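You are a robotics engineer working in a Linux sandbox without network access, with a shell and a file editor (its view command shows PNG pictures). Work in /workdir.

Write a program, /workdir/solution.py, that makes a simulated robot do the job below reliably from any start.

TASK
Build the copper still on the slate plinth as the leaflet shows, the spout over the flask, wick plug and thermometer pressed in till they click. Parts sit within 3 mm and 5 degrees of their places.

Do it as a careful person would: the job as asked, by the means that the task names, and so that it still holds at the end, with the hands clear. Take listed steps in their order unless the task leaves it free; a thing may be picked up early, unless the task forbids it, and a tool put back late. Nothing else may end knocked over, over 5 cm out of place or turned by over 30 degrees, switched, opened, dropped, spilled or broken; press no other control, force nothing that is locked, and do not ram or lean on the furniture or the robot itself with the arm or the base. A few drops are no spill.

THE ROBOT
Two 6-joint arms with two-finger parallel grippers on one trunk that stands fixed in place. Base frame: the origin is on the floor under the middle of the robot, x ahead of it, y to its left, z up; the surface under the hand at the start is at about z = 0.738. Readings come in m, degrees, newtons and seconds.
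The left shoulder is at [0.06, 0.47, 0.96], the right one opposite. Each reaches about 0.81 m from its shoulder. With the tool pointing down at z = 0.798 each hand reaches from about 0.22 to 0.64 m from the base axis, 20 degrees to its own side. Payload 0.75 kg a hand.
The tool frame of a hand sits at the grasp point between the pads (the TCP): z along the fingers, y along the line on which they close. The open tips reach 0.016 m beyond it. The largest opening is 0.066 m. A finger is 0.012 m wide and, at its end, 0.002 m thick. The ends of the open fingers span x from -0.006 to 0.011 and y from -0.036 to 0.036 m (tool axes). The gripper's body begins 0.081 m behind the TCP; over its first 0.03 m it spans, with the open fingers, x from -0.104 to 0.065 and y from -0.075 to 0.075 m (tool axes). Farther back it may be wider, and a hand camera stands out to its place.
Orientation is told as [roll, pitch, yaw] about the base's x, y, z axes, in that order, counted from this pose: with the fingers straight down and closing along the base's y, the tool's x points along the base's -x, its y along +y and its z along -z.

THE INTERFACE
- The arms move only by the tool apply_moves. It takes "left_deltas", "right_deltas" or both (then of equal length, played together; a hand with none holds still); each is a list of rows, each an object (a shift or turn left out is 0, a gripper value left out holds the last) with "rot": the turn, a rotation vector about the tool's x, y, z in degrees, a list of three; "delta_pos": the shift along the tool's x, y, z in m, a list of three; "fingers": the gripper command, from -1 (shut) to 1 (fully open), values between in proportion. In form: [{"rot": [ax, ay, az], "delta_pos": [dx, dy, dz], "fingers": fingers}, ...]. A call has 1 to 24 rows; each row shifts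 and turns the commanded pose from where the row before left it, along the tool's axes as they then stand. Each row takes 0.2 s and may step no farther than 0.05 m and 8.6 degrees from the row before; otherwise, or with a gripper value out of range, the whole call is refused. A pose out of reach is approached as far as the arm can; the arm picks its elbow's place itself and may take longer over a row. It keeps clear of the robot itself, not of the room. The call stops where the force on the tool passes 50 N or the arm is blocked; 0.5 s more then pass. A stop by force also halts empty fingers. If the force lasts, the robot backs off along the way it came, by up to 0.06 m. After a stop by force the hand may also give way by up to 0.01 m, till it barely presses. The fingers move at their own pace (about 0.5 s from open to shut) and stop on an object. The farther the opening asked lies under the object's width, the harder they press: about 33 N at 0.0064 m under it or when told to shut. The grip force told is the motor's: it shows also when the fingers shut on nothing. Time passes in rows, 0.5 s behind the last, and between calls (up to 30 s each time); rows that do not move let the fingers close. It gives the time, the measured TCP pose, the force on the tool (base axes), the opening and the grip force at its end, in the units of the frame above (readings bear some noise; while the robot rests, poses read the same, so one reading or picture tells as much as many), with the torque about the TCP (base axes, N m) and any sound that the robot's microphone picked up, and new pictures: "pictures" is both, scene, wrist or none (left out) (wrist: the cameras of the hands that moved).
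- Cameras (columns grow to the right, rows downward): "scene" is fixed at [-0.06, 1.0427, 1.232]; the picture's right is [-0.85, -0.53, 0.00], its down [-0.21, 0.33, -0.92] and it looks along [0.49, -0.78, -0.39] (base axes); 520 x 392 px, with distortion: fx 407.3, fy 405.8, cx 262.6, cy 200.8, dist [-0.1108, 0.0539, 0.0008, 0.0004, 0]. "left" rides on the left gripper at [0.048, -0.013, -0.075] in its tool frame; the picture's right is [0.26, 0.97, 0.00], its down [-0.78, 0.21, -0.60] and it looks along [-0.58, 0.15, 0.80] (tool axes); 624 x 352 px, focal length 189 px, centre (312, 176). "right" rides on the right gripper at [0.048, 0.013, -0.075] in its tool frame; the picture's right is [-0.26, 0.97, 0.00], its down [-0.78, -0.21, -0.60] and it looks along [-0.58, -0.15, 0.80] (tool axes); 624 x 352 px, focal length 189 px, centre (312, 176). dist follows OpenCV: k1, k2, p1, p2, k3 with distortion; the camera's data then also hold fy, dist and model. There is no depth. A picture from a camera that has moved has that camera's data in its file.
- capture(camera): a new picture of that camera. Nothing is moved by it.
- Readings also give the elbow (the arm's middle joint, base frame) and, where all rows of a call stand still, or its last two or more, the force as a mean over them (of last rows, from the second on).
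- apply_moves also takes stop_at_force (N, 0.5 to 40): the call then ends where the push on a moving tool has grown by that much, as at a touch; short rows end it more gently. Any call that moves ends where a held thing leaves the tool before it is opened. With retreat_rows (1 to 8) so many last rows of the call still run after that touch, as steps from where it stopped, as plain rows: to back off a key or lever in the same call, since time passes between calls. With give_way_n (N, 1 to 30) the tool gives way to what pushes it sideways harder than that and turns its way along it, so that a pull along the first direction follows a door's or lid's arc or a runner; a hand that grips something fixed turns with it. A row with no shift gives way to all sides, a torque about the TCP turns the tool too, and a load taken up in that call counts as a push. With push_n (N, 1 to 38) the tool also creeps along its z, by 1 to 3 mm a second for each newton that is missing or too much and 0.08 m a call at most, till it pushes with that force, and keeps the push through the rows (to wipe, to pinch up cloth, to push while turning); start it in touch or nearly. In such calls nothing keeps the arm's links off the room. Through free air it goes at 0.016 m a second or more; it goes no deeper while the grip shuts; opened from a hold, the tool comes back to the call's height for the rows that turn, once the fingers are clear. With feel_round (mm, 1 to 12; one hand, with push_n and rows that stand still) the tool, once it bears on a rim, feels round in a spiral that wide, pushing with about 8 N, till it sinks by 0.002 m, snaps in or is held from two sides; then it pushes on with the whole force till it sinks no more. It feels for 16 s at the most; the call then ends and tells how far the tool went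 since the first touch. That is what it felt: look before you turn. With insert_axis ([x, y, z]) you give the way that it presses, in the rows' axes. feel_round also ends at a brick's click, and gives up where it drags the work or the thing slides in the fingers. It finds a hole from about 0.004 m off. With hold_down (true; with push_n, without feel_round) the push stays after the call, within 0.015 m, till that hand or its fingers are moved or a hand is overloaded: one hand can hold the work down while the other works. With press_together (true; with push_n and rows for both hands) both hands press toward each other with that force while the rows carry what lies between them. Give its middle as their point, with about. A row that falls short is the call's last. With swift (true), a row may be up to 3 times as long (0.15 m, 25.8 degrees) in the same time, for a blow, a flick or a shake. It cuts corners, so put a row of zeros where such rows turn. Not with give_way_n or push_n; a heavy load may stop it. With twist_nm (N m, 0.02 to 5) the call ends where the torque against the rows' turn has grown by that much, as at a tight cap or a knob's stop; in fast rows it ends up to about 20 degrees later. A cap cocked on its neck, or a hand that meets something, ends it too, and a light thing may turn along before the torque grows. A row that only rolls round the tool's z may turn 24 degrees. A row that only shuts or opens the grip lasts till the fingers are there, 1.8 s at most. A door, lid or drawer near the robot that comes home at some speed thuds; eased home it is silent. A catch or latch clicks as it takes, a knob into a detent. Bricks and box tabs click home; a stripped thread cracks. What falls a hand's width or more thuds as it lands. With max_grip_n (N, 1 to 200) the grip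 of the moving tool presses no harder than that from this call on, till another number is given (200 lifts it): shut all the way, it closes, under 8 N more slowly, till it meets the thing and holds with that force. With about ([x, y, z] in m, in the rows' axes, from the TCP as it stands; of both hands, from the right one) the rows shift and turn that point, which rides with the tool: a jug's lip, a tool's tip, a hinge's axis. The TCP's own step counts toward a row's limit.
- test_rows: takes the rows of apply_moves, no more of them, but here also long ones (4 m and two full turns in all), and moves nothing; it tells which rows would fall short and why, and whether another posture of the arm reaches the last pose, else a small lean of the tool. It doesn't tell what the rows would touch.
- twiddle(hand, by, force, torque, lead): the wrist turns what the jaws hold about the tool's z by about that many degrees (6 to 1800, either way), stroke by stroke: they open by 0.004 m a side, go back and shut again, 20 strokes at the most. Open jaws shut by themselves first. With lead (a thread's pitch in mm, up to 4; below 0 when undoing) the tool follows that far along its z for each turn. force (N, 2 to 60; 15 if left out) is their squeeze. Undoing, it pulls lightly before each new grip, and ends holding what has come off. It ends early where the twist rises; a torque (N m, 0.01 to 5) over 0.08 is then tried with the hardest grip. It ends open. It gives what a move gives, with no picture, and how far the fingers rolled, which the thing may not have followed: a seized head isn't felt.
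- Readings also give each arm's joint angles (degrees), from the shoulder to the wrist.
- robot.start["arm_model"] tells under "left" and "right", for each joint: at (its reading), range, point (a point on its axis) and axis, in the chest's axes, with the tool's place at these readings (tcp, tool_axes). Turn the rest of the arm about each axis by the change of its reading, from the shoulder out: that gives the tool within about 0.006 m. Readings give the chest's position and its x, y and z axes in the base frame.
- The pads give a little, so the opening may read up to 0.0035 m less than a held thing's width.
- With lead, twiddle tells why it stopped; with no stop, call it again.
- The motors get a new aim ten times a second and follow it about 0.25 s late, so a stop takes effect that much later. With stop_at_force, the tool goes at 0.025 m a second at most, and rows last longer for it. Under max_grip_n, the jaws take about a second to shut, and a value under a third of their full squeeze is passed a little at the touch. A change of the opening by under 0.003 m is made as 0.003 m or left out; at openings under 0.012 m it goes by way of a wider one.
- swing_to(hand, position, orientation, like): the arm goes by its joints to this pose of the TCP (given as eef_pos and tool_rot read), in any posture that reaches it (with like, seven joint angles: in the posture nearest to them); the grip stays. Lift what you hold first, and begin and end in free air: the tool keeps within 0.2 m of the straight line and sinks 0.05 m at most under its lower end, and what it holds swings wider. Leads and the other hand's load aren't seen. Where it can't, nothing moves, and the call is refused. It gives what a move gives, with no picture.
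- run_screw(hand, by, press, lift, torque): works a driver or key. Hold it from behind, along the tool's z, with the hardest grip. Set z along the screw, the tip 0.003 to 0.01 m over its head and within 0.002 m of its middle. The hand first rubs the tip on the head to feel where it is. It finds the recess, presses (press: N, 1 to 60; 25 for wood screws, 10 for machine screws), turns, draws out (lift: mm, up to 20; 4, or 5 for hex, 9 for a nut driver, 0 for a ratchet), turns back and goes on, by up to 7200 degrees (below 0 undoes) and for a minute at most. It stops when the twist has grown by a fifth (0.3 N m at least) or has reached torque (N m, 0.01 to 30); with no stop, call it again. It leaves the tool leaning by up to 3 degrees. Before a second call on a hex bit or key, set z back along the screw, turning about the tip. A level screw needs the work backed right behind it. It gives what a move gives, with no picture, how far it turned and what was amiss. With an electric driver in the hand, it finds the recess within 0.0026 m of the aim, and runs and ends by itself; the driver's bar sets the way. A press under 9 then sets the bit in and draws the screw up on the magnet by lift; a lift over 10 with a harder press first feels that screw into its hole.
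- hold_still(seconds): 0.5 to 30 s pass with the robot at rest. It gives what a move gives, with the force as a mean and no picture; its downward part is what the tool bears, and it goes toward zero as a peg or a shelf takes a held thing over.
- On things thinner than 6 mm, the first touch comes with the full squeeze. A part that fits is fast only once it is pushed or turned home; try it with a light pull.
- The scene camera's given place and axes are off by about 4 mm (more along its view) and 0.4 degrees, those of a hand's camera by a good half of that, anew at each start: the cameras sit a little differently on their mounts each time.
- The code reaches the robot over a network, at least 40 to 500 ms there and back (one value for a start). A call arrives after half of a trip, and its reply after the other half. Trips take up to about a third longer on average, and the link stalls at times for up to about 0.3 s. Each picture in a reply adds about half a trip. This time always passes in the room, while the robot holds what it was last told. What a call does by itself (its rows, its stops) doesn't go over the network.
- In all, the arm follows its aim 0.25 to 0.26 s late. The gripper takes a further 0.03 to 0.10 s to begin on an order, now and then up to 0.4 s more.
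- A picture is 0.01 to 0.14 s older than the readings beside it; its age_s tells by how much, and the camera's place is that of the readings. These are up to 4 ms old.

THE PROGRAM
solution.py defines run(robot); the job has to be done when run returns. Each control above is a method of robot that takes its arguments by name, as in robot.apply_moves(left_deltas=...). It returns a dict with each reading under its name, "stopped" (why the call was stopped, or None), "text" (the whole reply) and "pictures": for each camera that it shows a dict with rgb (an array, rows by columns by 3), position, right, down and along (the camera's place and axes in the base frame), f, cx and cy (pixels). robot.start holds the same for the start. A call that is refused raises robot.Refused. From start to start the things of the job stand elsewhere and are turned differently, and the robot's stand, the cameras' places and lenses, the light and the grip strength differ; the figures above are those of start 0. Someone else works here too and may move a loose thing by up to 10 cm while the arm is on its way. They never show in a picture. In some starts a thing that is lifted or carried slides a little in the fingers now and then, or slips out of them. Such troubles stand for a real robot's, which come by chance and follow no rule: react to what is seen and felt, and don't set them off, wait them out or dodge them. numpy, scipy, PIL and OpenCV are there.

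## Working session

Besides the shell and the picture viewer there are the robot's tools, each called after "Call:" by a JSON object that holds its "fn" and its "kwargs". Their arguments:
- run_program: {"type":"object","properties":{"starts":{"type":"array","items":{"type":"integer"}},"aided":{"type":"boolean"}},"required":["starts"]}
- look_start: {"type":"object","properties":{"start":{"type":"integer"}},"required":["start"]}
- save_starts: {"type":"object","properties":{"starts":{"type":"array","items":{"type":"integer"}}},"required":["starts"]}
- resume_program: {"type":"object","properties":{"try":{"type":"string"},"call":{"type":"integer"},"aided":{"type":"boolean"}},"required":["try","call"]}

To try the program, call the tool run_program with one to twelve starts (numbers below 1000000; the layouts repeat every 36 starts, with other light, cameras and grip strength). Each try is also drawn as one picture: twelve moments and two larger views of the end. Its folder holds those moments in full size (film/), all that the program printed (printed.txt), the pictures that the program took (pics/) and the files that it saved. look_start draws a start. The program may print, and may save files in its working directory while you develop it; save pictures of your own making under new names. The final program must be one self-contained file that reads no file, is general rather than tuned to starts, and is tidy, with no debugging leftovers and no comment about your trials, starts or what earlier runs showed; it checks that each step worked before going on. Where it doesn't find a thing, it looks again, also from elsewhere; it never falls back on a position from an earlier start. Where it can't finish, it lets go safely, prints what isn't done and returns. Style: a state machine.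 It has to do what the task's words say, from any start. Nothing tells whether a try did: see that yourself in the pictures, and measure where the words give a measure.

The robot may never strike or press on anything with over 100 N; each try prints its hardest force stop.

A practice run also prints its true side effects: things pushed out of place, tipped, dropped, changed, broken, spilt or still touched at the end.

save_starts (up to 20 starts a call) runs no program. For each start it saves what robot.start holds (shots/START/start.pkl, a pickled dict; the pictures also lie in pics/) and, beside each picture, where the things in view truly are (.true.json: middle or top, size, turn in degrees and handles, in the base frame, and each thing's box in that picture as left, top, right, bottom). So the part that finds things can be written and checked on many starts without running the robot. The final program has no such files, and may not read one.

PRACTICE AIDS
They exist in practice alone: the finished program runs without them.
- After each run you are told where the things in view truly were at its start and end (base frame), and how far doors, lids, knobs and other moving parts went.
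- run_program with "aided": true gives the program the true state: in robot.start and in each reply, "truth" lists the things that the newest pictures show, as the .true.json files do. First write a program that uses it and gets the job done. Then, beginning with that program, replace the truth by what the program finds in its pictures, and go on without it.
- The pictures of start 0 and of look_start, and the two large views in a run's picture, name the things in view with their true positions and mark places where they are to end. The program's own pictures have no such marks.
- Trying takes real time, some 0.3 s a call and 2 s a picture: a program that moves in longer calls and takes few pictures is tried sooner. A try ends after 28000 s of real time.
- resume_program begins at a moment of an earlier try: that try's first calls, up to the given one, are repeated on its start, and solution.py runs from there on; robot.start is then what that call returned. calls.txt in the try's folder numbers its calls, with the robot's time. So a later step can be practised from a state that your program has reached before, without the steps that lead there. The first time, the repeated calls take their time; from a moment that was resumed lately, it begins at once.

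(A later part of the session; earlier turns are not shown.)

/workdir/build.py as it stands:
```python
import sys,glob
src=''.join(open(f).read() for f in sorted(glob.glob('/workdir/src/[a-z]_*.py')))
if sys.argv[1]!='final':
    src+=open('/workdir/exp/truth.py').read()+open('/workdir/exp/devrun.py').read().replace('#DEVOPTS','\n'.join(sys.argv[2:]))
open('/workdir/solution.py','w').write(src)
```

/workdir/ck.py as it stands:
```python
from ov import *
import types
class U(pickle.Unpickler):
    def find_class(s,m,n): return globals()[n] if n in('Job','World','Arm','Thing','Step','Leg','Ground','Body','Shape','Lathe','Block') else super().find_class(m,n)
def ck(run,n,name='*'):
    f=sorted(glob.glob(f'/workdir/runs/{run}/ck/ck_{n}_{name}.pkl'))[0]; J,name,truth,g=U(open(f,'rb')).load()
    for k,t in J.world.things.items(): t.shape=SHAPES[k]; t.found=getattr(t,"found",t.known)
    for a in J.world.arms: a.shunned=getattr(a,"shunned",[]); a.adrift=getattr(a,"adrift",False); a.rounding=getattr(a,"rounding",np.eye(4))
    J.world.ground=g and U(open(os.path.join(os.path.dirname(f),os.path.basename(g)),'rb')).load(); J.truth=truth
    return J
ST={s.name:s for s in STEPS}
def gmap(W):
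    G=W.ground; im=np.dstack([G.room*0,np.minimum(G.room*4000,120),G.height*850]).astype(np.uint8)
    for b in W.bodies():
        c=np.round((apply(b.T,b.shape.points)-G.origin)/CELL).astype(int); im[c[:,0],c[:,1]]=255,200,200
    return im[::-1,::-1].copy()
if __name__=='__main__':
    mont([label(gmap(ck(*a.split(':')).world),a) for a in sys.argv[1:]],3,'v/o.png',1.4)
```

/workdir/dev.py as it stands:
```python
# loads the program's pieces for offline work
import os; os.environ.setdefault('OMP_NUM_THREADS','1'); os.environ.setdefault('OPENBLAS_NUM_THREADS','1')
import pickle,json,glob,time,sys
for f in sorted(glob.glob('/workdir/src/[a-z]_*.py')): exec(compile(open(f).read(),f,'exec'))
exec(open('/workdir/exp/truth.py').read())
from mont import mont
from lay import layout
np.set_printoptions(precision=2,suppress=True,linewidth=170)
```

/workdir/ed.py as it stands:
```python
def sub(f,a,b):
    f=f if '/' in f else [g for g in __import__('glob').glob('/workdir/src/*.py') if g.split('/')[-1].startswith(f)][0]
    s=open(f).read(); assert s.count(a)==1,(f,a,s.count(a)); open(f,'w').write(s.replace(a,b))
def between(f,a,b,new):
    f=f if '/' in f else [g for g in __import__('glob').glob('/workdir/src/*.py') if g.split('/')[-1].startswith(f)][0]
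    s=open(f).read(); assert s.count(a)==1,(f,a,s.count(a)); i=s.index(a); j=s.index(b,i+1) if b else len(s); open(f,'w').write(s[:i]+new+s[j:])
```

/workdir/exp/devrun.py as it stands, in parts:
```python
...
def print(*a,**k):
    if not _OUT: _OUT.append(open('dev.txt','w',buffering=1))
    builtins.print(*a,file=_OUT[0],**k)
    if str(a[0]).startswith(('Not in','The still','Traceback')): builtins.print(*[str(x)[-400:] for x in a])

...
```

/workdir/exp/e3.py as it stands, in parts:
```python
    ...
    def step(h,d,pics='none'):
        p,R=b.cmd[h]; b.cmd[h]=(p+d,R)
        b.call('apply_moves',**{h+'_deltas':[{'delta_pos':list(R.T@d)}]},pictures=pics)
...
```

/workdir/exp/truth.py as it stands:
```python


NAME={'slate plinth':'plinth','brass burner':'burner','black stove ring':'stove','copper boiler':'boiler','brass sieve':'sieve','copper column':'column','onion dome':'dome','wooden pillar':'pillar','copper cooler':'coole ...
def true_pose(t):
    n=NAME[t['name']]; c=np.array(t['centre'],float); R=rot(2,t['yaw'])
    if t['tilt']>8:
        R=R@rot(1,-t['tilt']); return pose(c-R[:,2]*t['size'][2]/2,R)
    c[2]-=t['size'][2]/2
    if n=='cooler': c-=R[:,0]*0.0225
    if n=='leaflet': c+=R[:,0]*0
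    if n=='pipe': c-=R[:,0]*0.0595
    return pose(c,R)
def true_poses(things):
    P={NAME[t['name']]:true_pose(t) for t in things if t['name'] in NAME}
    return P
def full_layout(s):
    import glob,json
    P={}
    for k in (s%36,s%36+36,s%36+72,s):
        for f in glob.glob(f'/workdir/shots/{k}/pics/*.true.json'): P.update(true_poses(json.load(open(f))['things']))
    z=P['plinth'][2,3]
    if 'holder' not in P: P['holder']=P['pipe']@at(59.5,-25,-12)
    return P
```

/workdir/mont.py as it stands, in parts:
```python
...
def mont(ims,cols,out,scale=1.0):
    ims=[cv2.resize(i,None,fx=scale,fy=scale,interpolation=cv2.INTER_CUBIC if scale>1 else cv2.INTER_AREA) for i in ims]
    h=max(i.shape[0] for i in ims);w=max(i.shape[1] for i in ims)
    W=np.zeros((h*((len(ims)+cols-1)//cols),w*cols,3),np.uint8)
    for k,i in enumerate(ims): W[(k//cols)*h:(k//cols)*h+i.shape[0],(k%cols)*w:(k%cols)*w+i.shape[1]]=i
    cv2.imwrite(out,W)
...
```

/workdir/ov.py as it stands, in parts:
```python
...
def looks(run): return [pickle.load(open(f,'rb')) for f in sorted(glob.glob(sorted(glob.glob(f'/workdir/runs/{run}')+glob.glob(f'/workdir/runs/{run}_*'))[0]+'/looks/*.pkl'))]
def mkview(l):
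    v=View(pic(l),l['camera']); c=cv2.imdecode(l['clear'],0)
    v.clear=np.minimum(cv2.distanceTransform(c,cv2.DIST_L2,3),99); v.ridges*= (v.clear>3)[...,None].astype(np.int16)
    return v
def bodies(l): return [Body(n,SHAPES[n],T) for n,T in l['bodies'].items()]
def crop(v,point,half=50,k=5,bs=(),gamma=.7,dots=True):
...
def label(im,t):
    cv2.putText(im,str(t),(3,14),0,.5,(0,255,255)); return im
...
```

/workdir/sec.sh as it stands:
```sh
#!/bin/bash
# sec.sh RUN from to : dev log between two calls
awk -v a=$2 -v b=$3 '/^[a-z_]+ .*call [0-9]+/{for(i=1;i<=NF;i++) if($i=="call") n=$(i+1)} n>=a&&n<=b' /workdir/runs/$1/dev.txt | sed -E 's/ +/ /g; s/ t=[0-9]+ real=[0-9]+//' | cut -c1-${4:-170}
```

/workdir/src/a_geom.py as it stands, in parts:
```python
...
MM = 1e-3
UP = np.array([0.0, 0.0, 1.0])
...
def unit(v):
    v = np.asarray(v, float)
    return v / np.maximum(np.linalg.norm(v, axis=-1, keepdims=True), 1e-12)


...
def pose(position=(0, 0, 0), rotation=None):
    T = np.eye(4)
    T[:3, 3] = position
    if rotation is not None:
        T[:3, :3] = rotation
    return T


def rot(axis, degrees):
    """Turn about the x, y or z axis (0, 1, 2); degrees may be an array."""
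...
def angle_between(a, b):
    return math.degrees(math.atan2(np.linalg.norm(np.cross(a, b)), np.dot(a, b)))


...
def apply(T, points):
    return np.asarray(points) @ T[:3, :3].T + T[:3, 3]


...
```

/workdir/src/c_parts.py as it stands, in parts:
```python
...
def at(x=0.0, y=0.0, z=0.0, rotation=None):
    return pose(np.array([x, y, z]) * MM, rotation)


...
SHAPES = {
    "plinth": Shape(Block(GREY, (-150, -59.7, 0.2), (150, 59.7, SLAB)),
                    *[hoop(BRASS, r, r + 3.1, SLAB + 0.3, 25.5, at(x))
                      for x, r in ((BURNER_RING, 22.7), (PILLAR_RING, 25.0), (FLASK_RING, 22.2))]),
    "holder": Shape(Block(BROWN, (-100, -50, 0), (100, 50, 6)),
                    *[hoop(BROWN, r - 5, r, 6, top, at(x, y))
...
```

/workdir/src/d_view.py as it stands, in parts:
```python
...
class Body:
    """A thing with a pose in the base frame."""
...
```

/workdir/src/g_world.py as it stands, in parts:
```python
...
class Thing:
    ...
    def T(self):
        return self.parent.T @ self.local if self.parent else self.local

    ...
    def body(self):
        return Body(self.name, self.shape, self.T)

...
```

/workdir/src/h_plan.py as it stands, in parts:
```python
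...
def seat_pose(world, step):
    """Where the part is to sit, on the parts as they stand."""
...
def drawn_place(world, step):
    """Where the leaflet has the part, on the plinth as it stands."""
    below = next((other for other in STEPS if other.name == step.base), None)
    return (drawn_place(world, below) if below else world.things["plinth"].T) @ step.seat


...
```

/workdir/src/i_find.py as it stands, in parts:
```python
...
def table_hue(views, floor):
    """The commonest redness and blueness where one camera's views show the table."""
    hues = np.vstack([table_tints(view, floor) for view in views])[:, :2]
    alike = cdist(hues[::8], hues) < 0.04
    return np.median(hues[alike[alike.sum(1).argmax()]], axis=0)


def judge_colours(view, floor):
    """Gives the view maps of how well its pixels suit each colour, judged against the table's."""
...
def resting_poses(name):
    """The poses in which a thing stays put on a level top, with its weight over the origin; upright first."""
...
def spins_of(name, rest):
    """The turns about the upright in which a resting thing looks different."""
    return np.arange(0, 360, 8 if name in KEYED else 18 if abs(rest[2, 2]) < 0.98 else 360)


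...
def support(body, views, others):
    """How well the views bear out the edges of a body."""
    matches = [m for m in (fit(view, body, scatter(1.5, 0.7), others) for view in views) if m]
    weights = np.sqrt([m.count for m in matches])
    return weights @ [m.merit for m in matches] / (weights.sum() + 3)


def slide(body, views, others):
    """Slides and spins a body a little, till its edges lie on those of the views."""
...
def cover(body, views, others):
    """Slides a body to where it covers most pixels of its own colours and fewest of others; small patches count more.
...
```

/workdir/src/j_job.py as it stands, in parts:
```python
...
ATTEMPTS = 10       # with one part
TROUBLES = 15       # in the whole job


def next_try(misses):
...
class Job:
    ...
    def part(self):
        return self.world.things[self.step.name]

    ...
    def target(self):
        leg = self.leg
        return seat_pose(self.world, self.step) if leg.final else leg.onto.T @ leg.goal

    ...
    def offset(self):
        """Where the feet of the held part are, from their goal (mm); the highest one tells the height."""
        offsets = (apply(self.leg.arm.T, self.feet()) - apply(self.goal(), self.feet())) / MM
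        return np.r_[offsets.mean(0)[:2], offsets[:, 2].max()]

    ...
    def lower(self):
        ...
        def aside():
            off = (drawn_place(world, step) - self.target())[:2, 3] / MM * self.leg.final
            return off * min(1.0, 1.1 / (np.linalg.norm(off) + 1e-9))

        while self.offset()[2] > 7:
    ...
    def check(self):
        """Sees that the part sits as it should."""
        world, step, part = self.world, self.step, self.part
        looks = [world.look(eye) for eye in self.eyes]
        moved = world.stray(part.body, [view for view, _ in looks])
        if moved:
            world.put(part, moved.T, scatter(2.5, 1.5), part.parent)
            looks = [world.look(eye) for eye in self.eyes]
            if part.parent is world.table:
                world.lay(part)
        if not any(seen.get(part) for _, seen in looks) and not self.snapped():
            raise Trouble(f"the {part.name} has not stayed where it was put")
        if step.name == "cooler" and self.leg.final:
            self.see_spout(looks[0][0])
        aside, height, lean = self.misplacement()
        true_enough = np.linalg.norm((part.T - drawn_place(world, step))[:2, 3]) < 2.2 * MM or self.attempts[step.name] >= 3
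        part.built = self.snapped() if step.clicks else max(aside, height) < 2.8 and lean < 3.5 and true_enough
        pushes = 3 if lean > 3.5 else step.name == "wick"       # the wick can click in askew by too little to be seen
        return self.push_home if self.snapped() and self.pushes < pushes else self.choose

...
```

```bash
cd /workdir && cat tr.py; python tr.py 037_start98 thermometer 0 800 | cut -c1-100 | tail -12; grep -h -A12 thermometer shots/26/pics/*.true.json | tr -d ' \n' | cut -c1-300; echo; grep -n "find thermometer" runs/037_start98/dev.txt | cut -c1-200; ./sec.sh 037_start98 724 800 150 | grep -v "travel\|settle" | head -40
```

```text
import pickle,sys
L=pickle.load(open(f'runs/{sys.argv[1]}/log.pkl','rb')); last=None
for n,name,k,r in L:
    t={x['name']:x for x in r.get('truth') or []}
    w=[v for a,v in t.items() if sys.argv[2] in a]
    if w and int(sys.argv[3])<=n<=int(sys.argv[4]):
        w=w[0]; s=(w['centre'],w['tilt'])
        if s!=last: print(n,*[round(c*1e3) for c in s[0]],'t',s[1],end=' | ')
        last=s
print()
1 293 -493 749 t 0 | 728 355 -472 753 t 172 | 729 386 -462 749 t 180 | 795 383 -462 785 t 179 | 796 
{"time_s":0.0,"things":[{"name":"slateplinth","centre":[0.413,-0.066,0.749],"size":[0.3,0.12,0.027],"yaw":-82.0,"tilt":0,"foot_top_z":[0.735,0.762],"box":[84,54,284,148]},{"name":"brassburner","centre":[0.244,0.38,0.749],"size":[0.042,0.042,0.028],"yaw":149.0,"tilt":0,"foot_top_z":[0.735,0.763],"box

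45:   find thermometer YES *3mm 35,50@30,-50t0*3mm 15,18@62,-51t90 9,20@20,44t180 3s
546:   find thermometer no  23,59@39,-46t180*2mm 10,21@53,17t90 8,12@62,-50t90 2s
555:   find thermometer YES *1mm 26,44@39,-46t0*1mm 10,20@53,16t90 8,10@20,-42t90 4s
727:   find thermometer YES *11mm 0s
choose pipe call 724
approach thermometer call 724 right onto=pipe risk=0 cost=2.0 q=[-15. 28. 124. 12. 57. 12.]
 look 729 r 0.1s ther(0.01,57,1) ther(0.08,75,3) | err vs plin [-93. -33.6 -26.7] tilt 0.0/[180]
TROUBLE 729 approach the thermometer is not where it was
recover thermometer call 729
survey thermometer call 730
calibrate thermometer call 777
review thermometer call 777
 review 20 []
search thermometer call 777
 find thermometer no 23,59@39,-46t180*2mm 10,21@53,17t90 8,12@62,-50t90 2s
inspect thermometer call 777
 look 779 r 0.1s | err vs pipe [-92.9 -34.2 -29.1] tilt 0.0/[180]
 look 781 r 0.1s | err vs pipe [-93. -34.3 -29. ] tilt 0.0/[180]
 look 784 r 0.1s | err vs pipe [-93. -34.3 -29. ] tilt 0.0/[180]
search thermometer call 784
 find thermometer YES *1mm 26,44@39,-46t0*1mm 10,20@53,16t90 8,10@20,-42t90 4s
 review 23 []
search thermometer call 784
choose thermometer call 784
approach thermometer call 784 right onto=pipe risk=0 cost=1.9 q=[ -5. 38. 103. 12. 68. 16.]
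 look 788 r 0.1s ther(0.89,56,4) | err vs plin [ -0.9 0.9 -27. ] tilt 0.0/[180]
grasp thermometer call 788
 look 790 r 0.1s ther(0.87,63,4) | err vs plin [ -0.9 0.8 -27. ] tilt 0.0/[180]
lift thermometer call 794
 look 796 r 0.1s ther(0.84,41,8) | err vs plin [ -1.2 1.1 -27.8] tilt 1.2/[179]
carry thermometer call 796
 look 799 r 0.2s pipe(0.57,97,1) ther(0.62,42,5) ther(0.68,44,2) | err vs pipe [ 1.1 0.4 -32.1] tilt 0.5/[178]
align thermometer call 799
 look 802 l 0.3s pipe(0.57,131,0) ther(0.36,53,0) ther(0.5,69,10) | err vs pipe [ 1. 0.5 -31.8] tilt 0.8/[178]
 look 807 r 0.2s pipe(0.59,106,0) ther(0.66,41,4) ther(0.71,43,1) | err vs pipe [ 1. -0.3 -31.8] tilt 0.4/[179]
 look 808 l 0.3s pipe(0.47,88,0) ther(0.19,54,0) ther(0.56,57,12) | err vs pipe [ 1.4 -2.5 -37.2] tilt 13.3/[179]
```

```bash
cd /workdir && cat > z.py <<'E'
from ov import *
L={l['n']:l for l in looks('037_start98') if l['n'] in(779,781,784,788,790,802)}
p=apply(L[788]['bodies']['thermometer'],[0,0,.013]); ims=[]
for n,l in L.items():
    v=mkview(l); bs=bodies(l); q=p if n<795 else [b for b in bs if b.name=='thermometer'][0].middle
    ims.append(label(crop(v,q,32,4,bs,dots=False,gamma=1),n))
    if n>785: ims.append(label(crop(v,q,32,4,bs,gamma=1),n))
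mont(ims,5,'v/o.png')
E
python z.py
```

```text
(no output)
```

View /workdir/v/o.png

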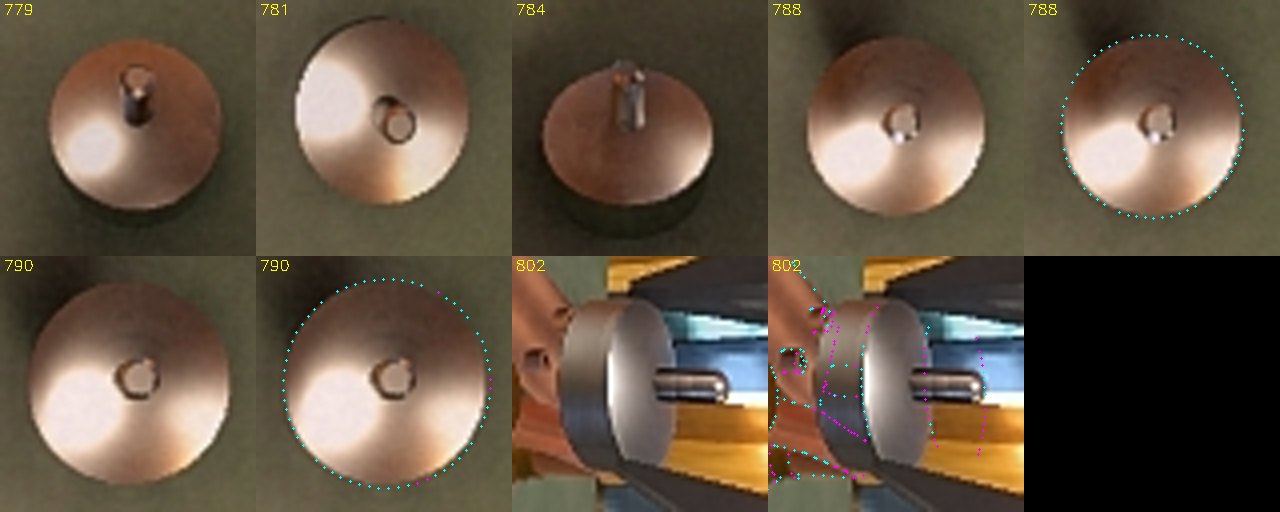

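```bash
cd /workdir && cat > t21.py <<'E'
# orient on close looks: run:name:n1,n2,..
from ov import *
import types
def setup(run,name,ns):
    L=looks(run); C=[l for l in L if l['n'] in ns]; V=[]
    for l in C:
        v=mkview(l); v.arm=types.SimpleNamespace(hue=table_hue([mkview(k) for k in L if k['hand']==l['hand']][::10],l['floor'])); judge_colours(v,l['floor']); V.append(v)
    after=[l for l in L if l['n']>=ns[-1] and name in l['bodies']][0]
    return V,Body(name,SHAPES[name],after['bodies'][name]),[b for b in bodies(C[-1]) if b.name!=name],C[-1]['floor'],[t['tilt'] for t in C[-1]['raw'] if NAME.get(t['name'])==name]
for a in sys.argv[1:]:
    run,name,ns=a.split(':'); V,body,others,floor,tilt=setup(run,name,[int(n) for n in ns.split(',')])
    spot=apply(body.T,body.shape.weight); spot[2]=floor; o=[]
    for rest in resting_poses(name):
        ways=[cover(body.at(pose(spot,R)@rest),V,others) for R in rot(2,spins_of(name,rest))]
        s,w=max(ways,key=lambda w:w[0]); w=slide(w,V,others)
        o.append('t%.0f c%.2f s%.2f'%(angle_between(rest[:3,2],UP),s*.1/body.shape.radius,support(w,V,others)))
    print(a,tilt,*o)
E
grep -n -A4 "^inspect\|^approach thermometer" runs/029_start77/dev.txt runs/024_start41/dev.txt runs/037_start9[679]/dev.txt | grep "look" | cut -c1-90 | grep "ther\|start77\|start41"
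```

```text
runs/029_start77/dev.txt-53-   look 54 r 0.1s 
runs/029_start77/dev.txt-55-   look 56 r 0.2s 
runs/029_start77/dev.txt-66-   look 63 r 0.1s 
runs/029_start77/dev.txt-68-   look 66 r 0.2s 
runs/029_start77/dev.txt-566-   look 781 r 0.1s ther(0.56,101,1) ther(0.56,103,0) | err vs
runs/024_start41/dev.txt-53-   look 52 r 0.1s 
runs/024_start41/dev.txt-55-   look 54 r 0.1s 
runs/024_start41/dev.txt-66-   look 59 r 0.1s 
runs/024_start41/dev.txt-68-   look 61 r 0.1s 
runs/024_start41/dev.txt-76-   look 67 l 0.0s 
runs/024_start41/dev.txt-83-   look 73 l 0.1s 
runs/024_start41/dev.txt-85-   look 75 l 0.1s 
runs/024_start41/dev.txt-92-   look 80 l 0.1s 
runs/024_start41/dev.txt-94-   look 83 l 0.2s 
runs/024_start41/dev.txt-551-   look 735 l 0.0s  | err vs dome [ 23.6 111.8  23.2] tilt 0.
runs/024_start41/dev.txt-553-   look 737 l 0.1s  | err vs dome [ 23.6 111.8  23.2] tilt 0.
runs/024_start41/dev.txt-562-   look 743 r 0.1s  | err vs dome [ 23.7 111.8  23.2] tilt 0.
runs/024_start41/dev.txt-573-   look 749 r 0.2s dome(0.62,144,1) | err vs dome [ 23.7 111.
runs/024_start41/dev.txt-575-   look 752 r 0.2s dome(0.67,145,4) | err vs dome [ 23.6 111.
runs/024_start41/dev.txt-584-   look 757 r 0.1s  | err vs dome [ 23.5 111.8  23.3] tilt 0.
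runs/024_start41/dev.txt-586-   look 760 r 0.1s  | err vs dome [ 23.5 111.8  23.3] tilt 0.
runs/024_start41/dev.txt-595-   look 766 l 0.1s  | err vs dome [ 23.4 111.9  23.3] tilt 0.
runs/024_start41/dev.txt-635-   look 817 r 0.2s dome(0.62,145,2) | err vs dome [ 23.8 111.
runs/024_start41/dev.txt-637-   look 820 r 0.2s dome(0.62,146,2) | err vs dome [ 23.7 111.
runs/024_start41/dev.txt-645-   look 825 r 0.1s  | err vs dome [ 23.7 111.1  23.1] tilt 0.
runs/024_start41/dev.txt-647-   look 828 r 0.1s  | err vs dome [ 23.7 111.   23.1] tilt 0.
runs/024_start41/dev.txt-655-   look 833 r 0.1s  | err vs dome [ 23.6 111.1  23.1] tilt 0.
runs/024_start41/dev.txt-657-   look 836 r 0.1s  | err vs dome [ 23.5 111.   23.1] tilt 0.
runs/024_start41/dev.txt-669-   look 841 l 0.1s  | err vs dome [ 23.5 110.9  23.1] tilt 0.
runs/037_start96/dev.txt-658-   look 940 r 0.2s ther(0.65,87,3) ther(0.67,79,3) | err vs p
runs/037_start97/dev.txt-668-   look 942 r 0.2s ther(0.61,95,6) ther(0.61,96,1) | err vs p
runs/037_start99/dev.txt-569-   look 787 r 0.2s ther(0.61,98,5) ther(0.65,99,3) | err vs p
```

```bash
cd /workdir && sed -n 52,76p runs/029_start77/dev.txt | grep -v travel | cut -c1-150; python t21.py 037_start98:thermometer:779,781,784 029_start77:thermometer:63,66,68,69 037_start96:thermometer:940,942 037_start97:thermometer:942,944 037_start99:thermometer:787,789
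```

```text
   look 54 r 0.1s 
   look 56 r 0.2s 
   look 59 r 0.1s 
search  call 59 t=125 real=184
   find thermometer no  21,28@35,-45t90*4mm 8,30@39,-3t180 25,16@48,10t49 2s
   find wick YES *2mm 45,46@59,-33t90*2mm 13,31@50,62t0 19,21@38,-2t60 6s
   review 23 []
search  call 59 t=125 real=209
   find thermometer no  23,33@35,-45t90*3mm 8,36@39,-3t180 27,15@48,11t90 2s
inspect  call 59 t=125 real=216
   look 63 r 0.1s 
   look 66 r 0.2s 
   look 68 r 0.1s 
search  call 68 t=162 real=235
   find thermometer YES *2mm 20,52@35,-45t90*2mm 9,37@39,-3t180 30,17@47,11t90 3s
   review 26 []
search  call 68 t=162 real=243
choose  call 68 t=162 real=245
approach burner call 68 t=162 real=248 left onto=plinth risk=0 cost=2.2 q=[-44.  36. 100. -35.  34.  80.]
037_start98:thermometer:779,781,784 [180] t0 c0.24 s0.39 t49 c0.25 s0.20 t90 c0.30 s0.12 t180 c0.18 s0.61
029_start77:thermometer:63,66,68,69 [90] t0 c-0.33 s0.15 t49 c-0.12 s0.12 t90 c-0.04 s0.44 t180 c-0.11 s0.16
037_start96:thermometer:940,942 [0] t0 c0.96 s0.55 t49 c0.83 s0.39 t90 c0.45 s0.14 t180 c0.53 s0.23
037_start97:thermometer:942,944 [0] t0 c0.60 s0.49 t49 c0.91 s0.25 t90 c0.79 s0.22 t180 c0.36 s0.16
037_start99:thermometer:787,789 [0] t0 c0.71 s0.47 t49 c0.99 s0.30 t90 c0.90 s0.19 t180 c0.41 s0.20
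```

```bash
cd /workdir && cat > e.py <<'E'
from ed import *
between('i_','''    ways = [cover(body.at(pose(spot, R) @ rest)''','''

def find_spout''','''    ways = [sorted((cover(body.at(pose(spot, R) @ rest), views, others) for R in rot(2, spins_of(body.name, rest))),
                   key=lambda way: -way[0]) for rest in rests]
    ways = [spun[0] for spun in ways] + sorted((way for spun in ways for way in spun[1:]), key=lambda way: -way[0])[:4]
    ways = [(score, slide(way, views, others)) for score, way in ways]
    ways = [(score, way, support(way, views, others)) for score, way in ways]
    return max(ways, key=lambda way: way[0] * (5.5 if body.name == "wick" else 1.0) + way[2])[1:]
''')
E
cat ed.py; python e.py; sed -n '/^def orient/,/^def find_spout/p' src/i_find.py; cat st.py
```

```text
def sub(f,a,b):
    f=f if '/' in f else [g for g in __import__('glob').glob('/workdir/src/*.py') if g.split('/')[-1].startswith(f)][0]
    s=open(f).read(); assert s.count(a)==1,(f,a,s.count(a)); open(f,'w').write(s.replace(a,b))
def between(f,a,b,new):
    f=f if '/' in f else [g for g in __import__('glob').glob('/workdir/src/*.py') if g.split('/')[-1].startswith(f)][0]
    s=open(f).read(); assert s.count(a)==1,(f,a,s.count(a)); i=s.index(a); j=s.index(b,i+1) if b else len(s); open(f,'w').write(s[:i]+new+s[j:])
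def orient(world, body, rests, views):
    """Of all ways in which a thing may rest at the body's place the one that the views bear out best, and how well."""
    others = world.bodies(world.things[body.name])
    spot = onto_ground(world, apply(body.T, [body.shape.weight]))[0]
    ways = [sorted((cover(body.at(pose(spot, R) @ rest), views, others) for R in rot(2, spins_of(body.name, rest))),
                   key=lambda way: -way[0]) for rest in rests]
    ways = [spun[0] for spun in ways] + sorted((way for spun in ways for way in spun[1:]), key=lambda way: -way[0])[:4]
    ways = [(score, slide(way, views, others)) for score, way in ways]
    ways = [(score, way, support(way, views, others)) for score, way in ways]
    return max(ways, key=lambda way: way[0] * (5.5 if body.name == "wick" else 1.0) + way[2])[1:]


def find_spout(world, view):
import re,glob,sys,numpy as np
np.set_printoptions(precision=2,suppress=True)
D={}
for p in sys.argv[1:]:
  for f in glob.glob(f'runs/{p}*/dev.txt'):
    for l in open(f):
        if l.startswith('   true seat') and ' pl ' in l and ' est ' in l:
            v=[[float(x) for x in g.split()] for g in re.findall(r'\[([^\]]*)\]',l)]
            if np.abs(v[2]).max()<4: D.setdefault(l.split()[2],[]).append(np.r_[v[1],v[2],v[3]])
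for k,v in D.items():
    v=np.array(v); print(k,len(v),'seat',v[:,:3].mean(0),'pl',v[:,3:6].mean(0),v[:,3:6].std(0),'max %.1f'%np.linalg.norm(v[:,3:5],axis=1).max(),'est-pl',(v[:,6:]-v[:,3:6]).mean(0),(v[:,6:]-v[:,3:6]).std(0))
```

```bash
cd /workdir && cat > rad.py <<'E'
# where parts end relative to their aim, along (radial, tangential) of the placing arm
from ck import *
import re
D={}
for p in sys.argv[1:]:
  for d in sorted(glob.glob(f'runs/{p}*/ck')):
    run=d.split('/')[1]; F=sorted((int(os.path.basename(f).split('_')[1]),os.path.basename(f).split('_',2)[2][:-4]) for f in glob.glob(d+'/ck_*'))
    for n,s in F:
        if s!='release': continue
        nx=[(m,t) for m,t in F if m>n and t in('choose','push_home')]
        if not nx: continue
        J,_,T0,_=U(open(f'{d}/ck_{n}_release.pkl','rb')).load(); K,_,T1,_=U(open(f'{d}/ck_{nx[0][0]}_{nx[0][1]}.pkl','rb')).load()
        if not J.leg.final: continue
        W=J.world; st=J.step; r=unit((J.part.T[:3,3]-J.leg.arm.shoulder)[:2]); B=np.array([r,[-r[1],r[0]]])
        off=(drawn_place(W,st)-J.target())[:2,3]/MM; want=off*min(1,1.1/(np.linalg.norm(off)+1e-9))
        est=(K.part.T-seat_pose(K.world,st))[:2,3]/MM
        tru=(T1[st.name]-T1[st.base]@(st.seat if st.base=='plinth' else np.eye(4)))[:2,3]/MM
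        tilt=np.degrees(J.part.T[:2,2])
        if np.abs(tru).max()<4: D.setdefault(st.name,[]).append(np.r_[B@want,B@J.offset()[:2],J.offset()[2],B@tilt,B@est,B@tru,B@(tru-want)])
np.set_printoptions(precision=1)
for k,v in D.items():
    v=np.array(v); m=v.mean(0); s=v.std(0)
    print(k[:4],len(v),'want',m[:2],'held',m[2:5],'tilt',m[5:7],'est',m[7:9],'true',m[9:11],'true-want',m[11:],s[11:])
E
python rad.py 031 036 037; python st.py 031 036 037
```

```text
burn 15 want [0. 0.] held [-0.1  0.1  1.4] tilt [0.8 0.1] est [0.1 0.1] true [0.2 0.2] true-want [0.2 0.2] [0.5 0.7]
flas 15 want [0. 0.] held [ 0.  -0.1  1.3] tilt [ 0.8 -0.1] est [-0.1  0.6] true [-0.1  0.2] true-want [-0.1  0.2] [0.8 0.5]
pill 14 want [0. 0.] held [-0.3  0.   1. ] tilt [ 0.9 -0. ] est [-0.1 -0.1] true [-0.   0.1] true-want [-0.   0.1] [0.4 0.6]
wick 14 want [-0.  -0.1] held [-0.5 -0.1  0.5] tilt [ 0.3 -0.1] est [-0.1  0. ] true [ 0.  -0.2] true-want [ 0.1 -0.1] [1.  0.8]
stov 14 want [0. 0.] held [0.  0.1 1.2] tilt [0.5 0.1] est [ 0.3 -0.1] true [0.3 0.1] true-want [0.3 0.1] [0.4 0.5]
boil 14 want [ 0.  -0.2] held [0.1 0.  1.4] tilt [0.8 0.1] est [ 0.3 -0.1] true [ 0.2 -0.1] true-want [0.2 0.2] [0.5 0.8]
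siev 14 want [-0.1 -0.1] held [-0.1 -0.   1.5] tilt [0.2 0.1] est [ 0.1 -0.1] true [0.2 0. ] true-want [0.3 0.1] [0.7 0.6]
colu 14 want [-0.  -0.3] held [ 0.1 -0.1  0.9] tilt [1.1 0.2] est [ 0.2 -0.1] true [ 0. -0.] true-want [0.  0.3] [0.5 0.6]
dome 14 want [-0.1 -0.3] held [ 0.1 -0.1  1.1] tilt [1.1 0.2] est [0.3 0.1] true [0.3 0.1] true-want [0.4 0.5] [0.7 0.6]
cool 14 want [0.2 0.3] held [0.6 0.3 1.1] tilt [ 0.9 -0. ] est [0.5 0.2] true [ 0.2 -0.1] true-want [-0.  -0.4] [0.6 0.8]
coil 14 want [-0.2  0. ] held [-0.  -0.   1.2] tilt [ 0.2 -0. ] est [ 0.2 -0.2] true [0.1 0.2] true-want [0.3 0.2] [1.3 0.7]
pipe 17 want [-0.2  0.3] held [0.5 0.  1.7] tilt [0.7 0. ] est [ 0.2 -0.1] true [-0.1  0. ] true-want [ 0.2 -0.3] [1.1 0.7]
ther 17 want [-0.7 -0.1] held [1.6 0.1 4.1] tilt [-0.2 -0.1] est [ 0.7 -0. ] true [ 0.7 -0. ] true-want [1.5 0. ] [1.1 1.1]
burn 15 seat [ 0.19 -0.05  0.1 ] pl [ 0.19 -0.05  0.1 ] [0.54 0.65 0.49] max 1.7 est-pl [-0.41  0.17 -0.06] [0.41 0.68 0.5 ]
flas 15 seat [-0.31 -0.04  0.17] pl [-0.31 -0.04  0.17] [0.62 0.7  0.47] max 2.3 est-pl [ 0.38 -0.05 -0.09] [0.69 0.66 0.47]
pill 14 seat [-0.03  0.11  0.14] pl [-0.03  0.11  0.14] [0.68 0.37 0.48] max 1.6 est-pl [ 0.24 -0.14 -0.11] [0.41 0.5  0.46]
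wick 34 seat [-0.03  0.1   0.47] pl [0.02 0.19 0.56] [0.75 0.77 0.84] max 2.1 est-pl [-0.52  0.01 -0.23] [0.79 1.07 1.16]
stov 14 seat [0.18 0.05 0.  ] pl [0.18 0.05 0.  ] [0.51 0.54 0.5 ] max 1.3 est-pl [-0.29  0.05  0.01] [0.36 0.63 0.5 ]
boil 14 seat [0.34 0.12 0.  ] pl [0.42 0.19 0.  ] [0.75 0.63 0.5 ] max 1.9 est-pl [-0.34  0.1   0.63] [0.68 0.52 0.61]
siev 14 seat [ 0.18 -0.01  0.  ] pl [0.34 0.22 0.  ] [0.85 0.78 0.  ] max 1.9 est-pl [-0.26 -0.05  1.1 ] [0.54 0.61 0.4 ]
colu 14 seat [-0.11 -0.02  0.  ] pl [0.17 0.   0.  ] [0.76 0.68 0.5 ] max 1.5 est-pl [-0.26  0.16  1.28] [0.55 0.46 0.72]
dome 14 seat [0.05 0.09 0.14] pl [0.1  0.23 0.14] [1.2  0.93 0.48] max 2.4 est-pl [-0.36  0.    1.44] [0.58 0.45 0.81]
cool 14 seat [ 0.    0.21 -0.13] pl [-0.05  0.53 -0.2 ] [1.04 0.73 0.  ] max 2.1 est-pl [ 0.12 -0.05  0.8 ] [0.64 0.59 0.31]
coil 14 seat [-0.14 -0.08  0.86] pl [0.09 0.24 0.66] [1.01 1.45 0.35] max 3.1 est-pl [ 0.45 -0.09  0.02] [0.87 0.58 0.57]
pipe 17 seat [-0.02 -0.17 -0.59] pl [ 0.01  0.28 -0.5 ] [1.17 1.43 0.  ] max 3.2 est-pl [-0.1   0.13  2.36] [0.58 1.18 0.99]
ther 21 seat [0.37 0.16 0.19] pl [ 0.29  0.86 -0.31] [1.27 1.19 0.85] max 3.1 est-pl [-0.62 -0.62  3.27] [0.81 1.22 1.94]
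```

```bash
cd /workdir && cat > z.py <<'E'
from ck import *
import re
np.set_printoptions(precision=1)
for d in sorted(glob.glob('runs/03[167]*/ck')):
    run=d.split('/')[1]; F=sorted((int(os.path.basename(f).split('_')[1]),os.path.basename(f).split('_',2)[2][:-4]) for f in glob.glob(d+'/ck_*'))
    o=[]
    for n,s in F[-40:]:
        if s not in('press','push_home','finish'): continue
        J,_,T,_=U(open(f'{d}/ck_{n}_{s}.pkl','rb')).load()
        if J.step and J.step.name!='thermometer': continue
        if s=='press': r=unit((J.part.T[:3,3]-J.leg.arm.shoulder)[:2]); B=np.array([r,[-r[1],r[0]]]); o=['pitch %.0f'%angle_between(J.leg.arm.T[:3,2],-UP)]
        if not o: continue
        c=T['stove'][:2,3]
        o.append(f"{s[:3]} d{B@(T['dome'][:2,3]-c)/MM} p{B@(T['pipe'][:2,3]-c)/MM}"+(f" t{B@(T['thermometer'][:2,3]-c)/MM}" if s!='press' else ''))
    print(run[4:],re.sub(r'\[ +','[',re.sub(' +',' ',' '.join(o))))
E
python z.py; ./sec.sh 037_start99 805 860 170 | grep -v "travel\|look" | cut -c1-200
```

```text
start104 pitch 44 pre d[-0.6 -0.8] p[0.3 -0.8] pus d[0.2 -1.4] p[1.1 -1.4] t[0.2 -1.4] pus d[0.2 -1.4] p[0.5 -2.2] t[0.2 -1.4] pus d[-0.6 -0.8] p[-0.3 -1.6] t[-0.6 -0.8] fin d[-0.6 -0.8] p[-0.3 -1.6] t[-1.2 -1.6]
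start80 pitch 23 pre d[0.7 0.7] p[1.3 0.4] pus d[1.4 0. ] p[1.9 1.1] t[2.8 0.1] fin d[1.4 0. ] p[1.9 1.1] t[2.1 0.8]
start81 pitch 33 pre d[2.2 -0.5] p[3.1 -0.6] pus d[1.4 0.1] p[1.3 0.1] t[1.4 0.1] fin d[0. 0.] p[-1.1 -0.1] t[-0.6 -0.8]
start86 pitch 2 pre d[1.4 0. ] p[1.1 0.4] pus d[1.4 0. ] p[1.1 0.4] t[2.1 0.8] pus d[1.4 0. ] p[1.9 1.1] t[2.1 0.8] pus d[0.7 -0.7] p[0.4 -0.3] t[0.7 -0.7] fin d[0.7 -0.7] p[1.2 -1. ] t[2.1 -0.6]
start93 
start87 pitch 43 pre d[-0.8 0.6] p[-0.3 -0.2] pus d[0. 0.] p[0.5 0.3] t[0.6 0.8] pus d[0. 0.] p[0.5 0.3] t[0.6 0.8] pus d[0. 0.] p[0.5 0.3] t[0. 0.] fin d[-0.8 0.6] p[-0.9 0.2] t[-0.8 0.6]
start90 pitch 25 pre d[-0.6 0.8] p[-0.9 1.9] pus d[-0.6 0.8] p[-0.1 2.5] t[0.2 1.4] fin d[-0.6 0.8] p[-0.3 1.1] t[0. 0.]
start92 pitch 24 pre d[1.5 -1.3] p[2.7 -0.5] pus d[1.5 -1.3] p[1.9 -1.1] t[1.5 -1.3] fin d[1.5 -1.3] p[1.1 -0.4] t[1.4 0.1]
start94 
start95 pitch 55 pre d[1.3 -0.5] p[2. 0.3] pus d[1.3 -0.5] p[2.7 -0.5] t[2.2 -0. ] pus d[2.2 -0. ] p[2. 0.3] t[2.2 -0. ] pus d[1.3 -0.5] p[2. 0.3] t[2.2 -0. ] fin d[1.3 -0.5] p[2. 0.3] t[1.3 -0.5]
start101 pitch 31 pre d[0.6 0.8] p[0.8 0.4] pus d[0.6 0.8] p[1.6 -0.2] t[1.4 0.3] fin d[0.6 0.8] p[1.6 -0.2] t[1.4 0.3]
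start96 pitch 44 pre d[0.2 -2.2] p[-0.1 -2.2] pus d[1.1 -1.7] p[0.8 -1.6] t[1.6 -2.5] fin d[1.1 -1.7] p[0.8 -1.6] t[1.1 -1.7]
start97 pitch 24 pre d[0.8 -0.6] p[0.8 -1. ] pus d[0.8 -0.6] p[2.3 -0.9] t[2.2 -0.5] fin d[0.8 -0.6] p[2.3 -0.9] t[1.5 -1.3]
start98 pitch 26 pre d[0.6 0.8] p[-0.2 -0.2] pus d[0.6 0.8] p[-0.2 -0.2] t[0.6 0.8] fin d[0. 0.] p[-0.2 -0.2] t[1.4 0.2]
start99 pitch 22 pre d[-0. -1.4] p[-0.6 -1.8] pus d[-0. -1.4] p[0.1 -1.1] t[0.7 -2.1] fin d[-0. -1.4] p[0.8 -1.8] t[0.7 -2.1]
insert thermometer call 809
 settle 1x [ 0. -0.1 1.2] [ 0.8 -0.4 -0. ]
 sink 819 True -0.3,-0.2,15.3(F-0.6) 0.1,0.5,11.1(o-0.03 F-0.6) 0.4,0.6,9.9(o0.24 F5.3) 0.6,0.9,9.6(o-0.03 F3.5) 1.0,2.1,8.5(o0.31 F8.8) 1.0,2.1,8.4(o0.58 F10.6)
press thermometer call 819
 push 820 at [0.9 1.6 5.8] F 11.8 12.9
release thermometer call 822
check thermometer call 825
 true seat ther [2] [0.4 1.1 6. ] pl [-0. 2.9 5.5] est [-0.2 1.8 6.9]
choose thermometer call 827
push_home thermometer call 827
 settle 1x [0.2 0.3 1.2] [ 0.1 -0.2 0.1]
 settle 0x [-0. 0.4 0.7] [ 0. -0.1 0.1]
 sink 838 True 4.0,0.9,3.7(F0.7) 4.2,0.5,3.8(o0.27 F-0.3) 4.3,0.6,3.6(o0.45 F-0.1) 4.6,0.8,3.5(o0.71 F2.7)
 push 839 at [ 0.9 -0.3 1.3] F 6.4 4.9
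 push 840 at [ 1. -0.2 1.2] F 9.3 8.3
 push 841 at [ 1.7 -0.1 0.8] F 13.5 13.9
 push 842 at [-0.3 -1.2 -0.1] F 16.6 16.1
 push 843 at [ 0.1 -1.1 -0.4] F 20.5 21.5
 push 844 at [ 0.1 -1.2 -0.8] F 24.7 25.8
 push 845 at [-0. -1.3 -1.1] F 27.2 28.2
 SOUND 846 ['heard: snap']
 push 846 at [-0.2 -1.4 -4.8] F 22.3 21.6
 push 847 at [ 0.1 -1.2 -4.8] F 25.4 25.2
 push 848 at [ 1.1 -0.2 -4.9] F 37.5 38.7
 push 849 at [ 1.1 -0.1 -4.9] F 37.8 38.6
check thermometer call 852
 true seat ther [0] [0.4 0.1 0. ] pl [-0. 2.9 -0.5] est [-0.1 2. 2.2]
choose thermometer call 853
finish call 853
The still is built.
VERDICT boiler 2.3 z0.5 t0 y0; coil 2.6 z0.8 t0 y-0; pipe 2.8 z-0.5 t0 y0; thermometer 2.9 z-0.5 t0 y-0;
```

```bash
cd /workdir && cat > e.py <<'E'
from ed import *
sub('j_','''        true_enough = np.linalg.norm((part.T - drawn_place(world, step))[:2, 3]) < 2.2 * MM or self.attempts[step.name] >= 3
''','''        part_off, seat_off = (np.linalg.norm((T - drawn_place(world, step))[:2, 3]) / MM for T in (part.T, seat_pose(world, step)))
        true_enough = part_off < max(2.2, seat_off + 0.3) or self.attempts[step.name] >= 3
''')
sub('j_','''            off = (drawn_place(world, step) - self.target())[:2, 3] / MM * self.leg.final
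''','''            off = (drawn_place(world, step) - self.target())[:2, 3] / MM * self.leg.final
            off -= SETTLING * unit((arm.T[:3, 3] - arm.shoulder)[:2])
''')
sub('j_','''TROUBLES = 15       # in the whole job
''','''TROUBLES = 15       # in the whole job
SETTLING = 0.5      # mm by which a part moves away from the arm as it is let go and loaded
''')
E
python e.py; ./sec.sh 037_start96 730 760 150 | grep -v "travel" | tail -14 | cut -c1-160; python build.py dev "DEV['resume']='/workdir/runs/037_start98/ck/ck_730_survey.pkl'"
```

```text
lower cooler call 738
 look 739 l 0.5s cool(0.51,297,1) cool(0.52,293,0) pill(0.59,56,0) | err vs pill [-1.2 0.4 1. ] tilt 0.9/[2]
 look 740 r 0.2s pill(0.55,172,1) cool(0.65,116,3) cool(0.68,117,2) | err vs pill [-1.2 0.4 0.8] tilt 0.9/[2]
 settle 9x [-1.5 1.4 -4.1] [-0.4 -0.7 0.1]
 sink 750 False 1.0,-1.7,5.4(F-2.1) 0.9,-0.8,0.1(o-0.28 F-0.6)
release cooler call 750
check cooler call 753
 look 754 l 0.1s cool(0.46,363,5) pill(0.44,41,0) | err vs pill [ 0.5 -0.2 -0.4] tilt 0.2/[0]
 look 755 r 0.1s cool(0.59,183,3) pill(0.52,148,2) | err vs pill [ 0.2 0. -0.4] tilt 0.2/[0]
 true seat cool [0] [-0.1 0.1 0.3] pl [ 1.1 0.3 -0.2] est [0.6 0.3 0.3]
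 look 759 l 0.2s cool(0.51,254,6) pill(0.48,97,2) | err vs pill [-0. 0.4 -0.4] tilt 0.1/[0]
choose cooler call 759
approach cooler call 759 left onto=pillar risk=0 cost=3.1 q=[-38. 49. 46. 1. 74. -2.]
 look 765 l 0.4s cool(0.49,356,0) cool(0.48,354,0) pill(0.52,46,1) | err vs plin [-0.8 -0.3 0.6] tilt 0.1/[0]
```

Call:
{"fn": "resume_program", "kwargs": {"try": "037_start98", "call": 730, "aided": true}}

```text
start 98: the program ran to its end; ended at 1493 s after 168 calls; force stops 0; side effects: none; picture: runs/038_start98/film.png
truly, at the start (base frame, m): slate plinth middle [0.413, -0.066, 0.749], turned -82.0 degrees; brass burner middle [0.244, 0.38, 0.749], turned 149.0 degrees; black stove ring middle [0.603, -0.059, 0.764], turned -165.0 degrees; copper boiler middle [0.411, 0.164, 0.775], turned -73.0 degrees; brass sieve middle [0.255, 0.013, 0.753], turned -15.0 degrees; copper column middle [0.29, 0.247, 0.76], turned 76.0 degrees; onion dome middle [0.429, 0.337, 0.767], turned 136.0 degrees; wooden pillar middle [0.273, -0.254, 0.776], turned -4.0 degrees; copper cooler middle [0.385, -0.303, 0.777], turned -11.0 degrees; cooling coil middle [0.269, -0.34, 0.782], turned 17.0 degrees; receiving flask middle [0.232, -0.076, 0.767], turned 47.0 degrees; swan neck pipe middle [0.604, -0.344, 0.788], turned -101.0 degrees; wick plug middle [0.52, -0.092, 0.745], turned 75.0 degrees; round thermometer middle [0.293, -0.493, 0.749], turned -153.0 degrees; pipe holder middle [0.579, -0.34, 0.768], turned -101.0 degrees
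truly, at the end (base frame, m): slate plinth middle [0.413, -0.066, 0.749], turned -82.0 degrees; black stove ring middle [0.401, 0.019, 0.784], turned -163.0 degrees; copper boiler middle [0.401, 0.018, 0.845], turned -86.0 degrees; copper column middle [0.402, 0.018, 0.9], turned 0.0 degrees; onion dome middle [0.403, 0.018, 0.947], turned 103.0 degrees; wooden pillar middle [0.417, -0.1, 0.796], turned -3.0 degrees; copper cooler middle [0.42, -0.123, 0.871], turned -82.0 degrees; cooling coil middle [0.416, -0.101, 0.888], turned 32.0 degrees; receiving flask middle [0.427, -0.172, 0.787], turned 21.0 degrees; swan neck pipe middle [0.41, -0.041, 0.966], turned -84.0 degrees; round thermometer middle [0.403, 0.017, 1.008], turned -178.0 degrees; knurled spindle middle [0.3, 0.47, 0.786], turned -85.0 degrees; brass spacer middle [0.294, 0.545, 0.766], turned -85.0 degrees; black hand wheel middle [0.215, 0.47, 0.751], turned -85.0 degrees; black thumb nut middle [0.208, 0.548, 0.752], turned -85.0 degrees; brass spacer middle [0.288, 0.615, 0.766], turned -85.0 degrees
The still is built.
VERDICT pipe 2.6 z-0.5 t0 y-2; thermometer 2.2 z-0.5 t0 y-0;
```

```bash
cd /workdir && ./ds.sh 038_start98; python build.py dev
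```

```text
== 038_start98
surv@730 no-ther insp@777 | ther@784R>tsc11 | ther@811Lc4 t1 s0.8z6 p1.8 e2.1 push@864 snap886 stray thermometer [ 0.6 0.1 -1.8] 2 t0 s1.4 p2.1 e2.1 <The still is built.> <VERDICT pipe 2.6 z-0.5 t0 y-2; thermometer 2.2 z-0.5 t0 y-0;>
```

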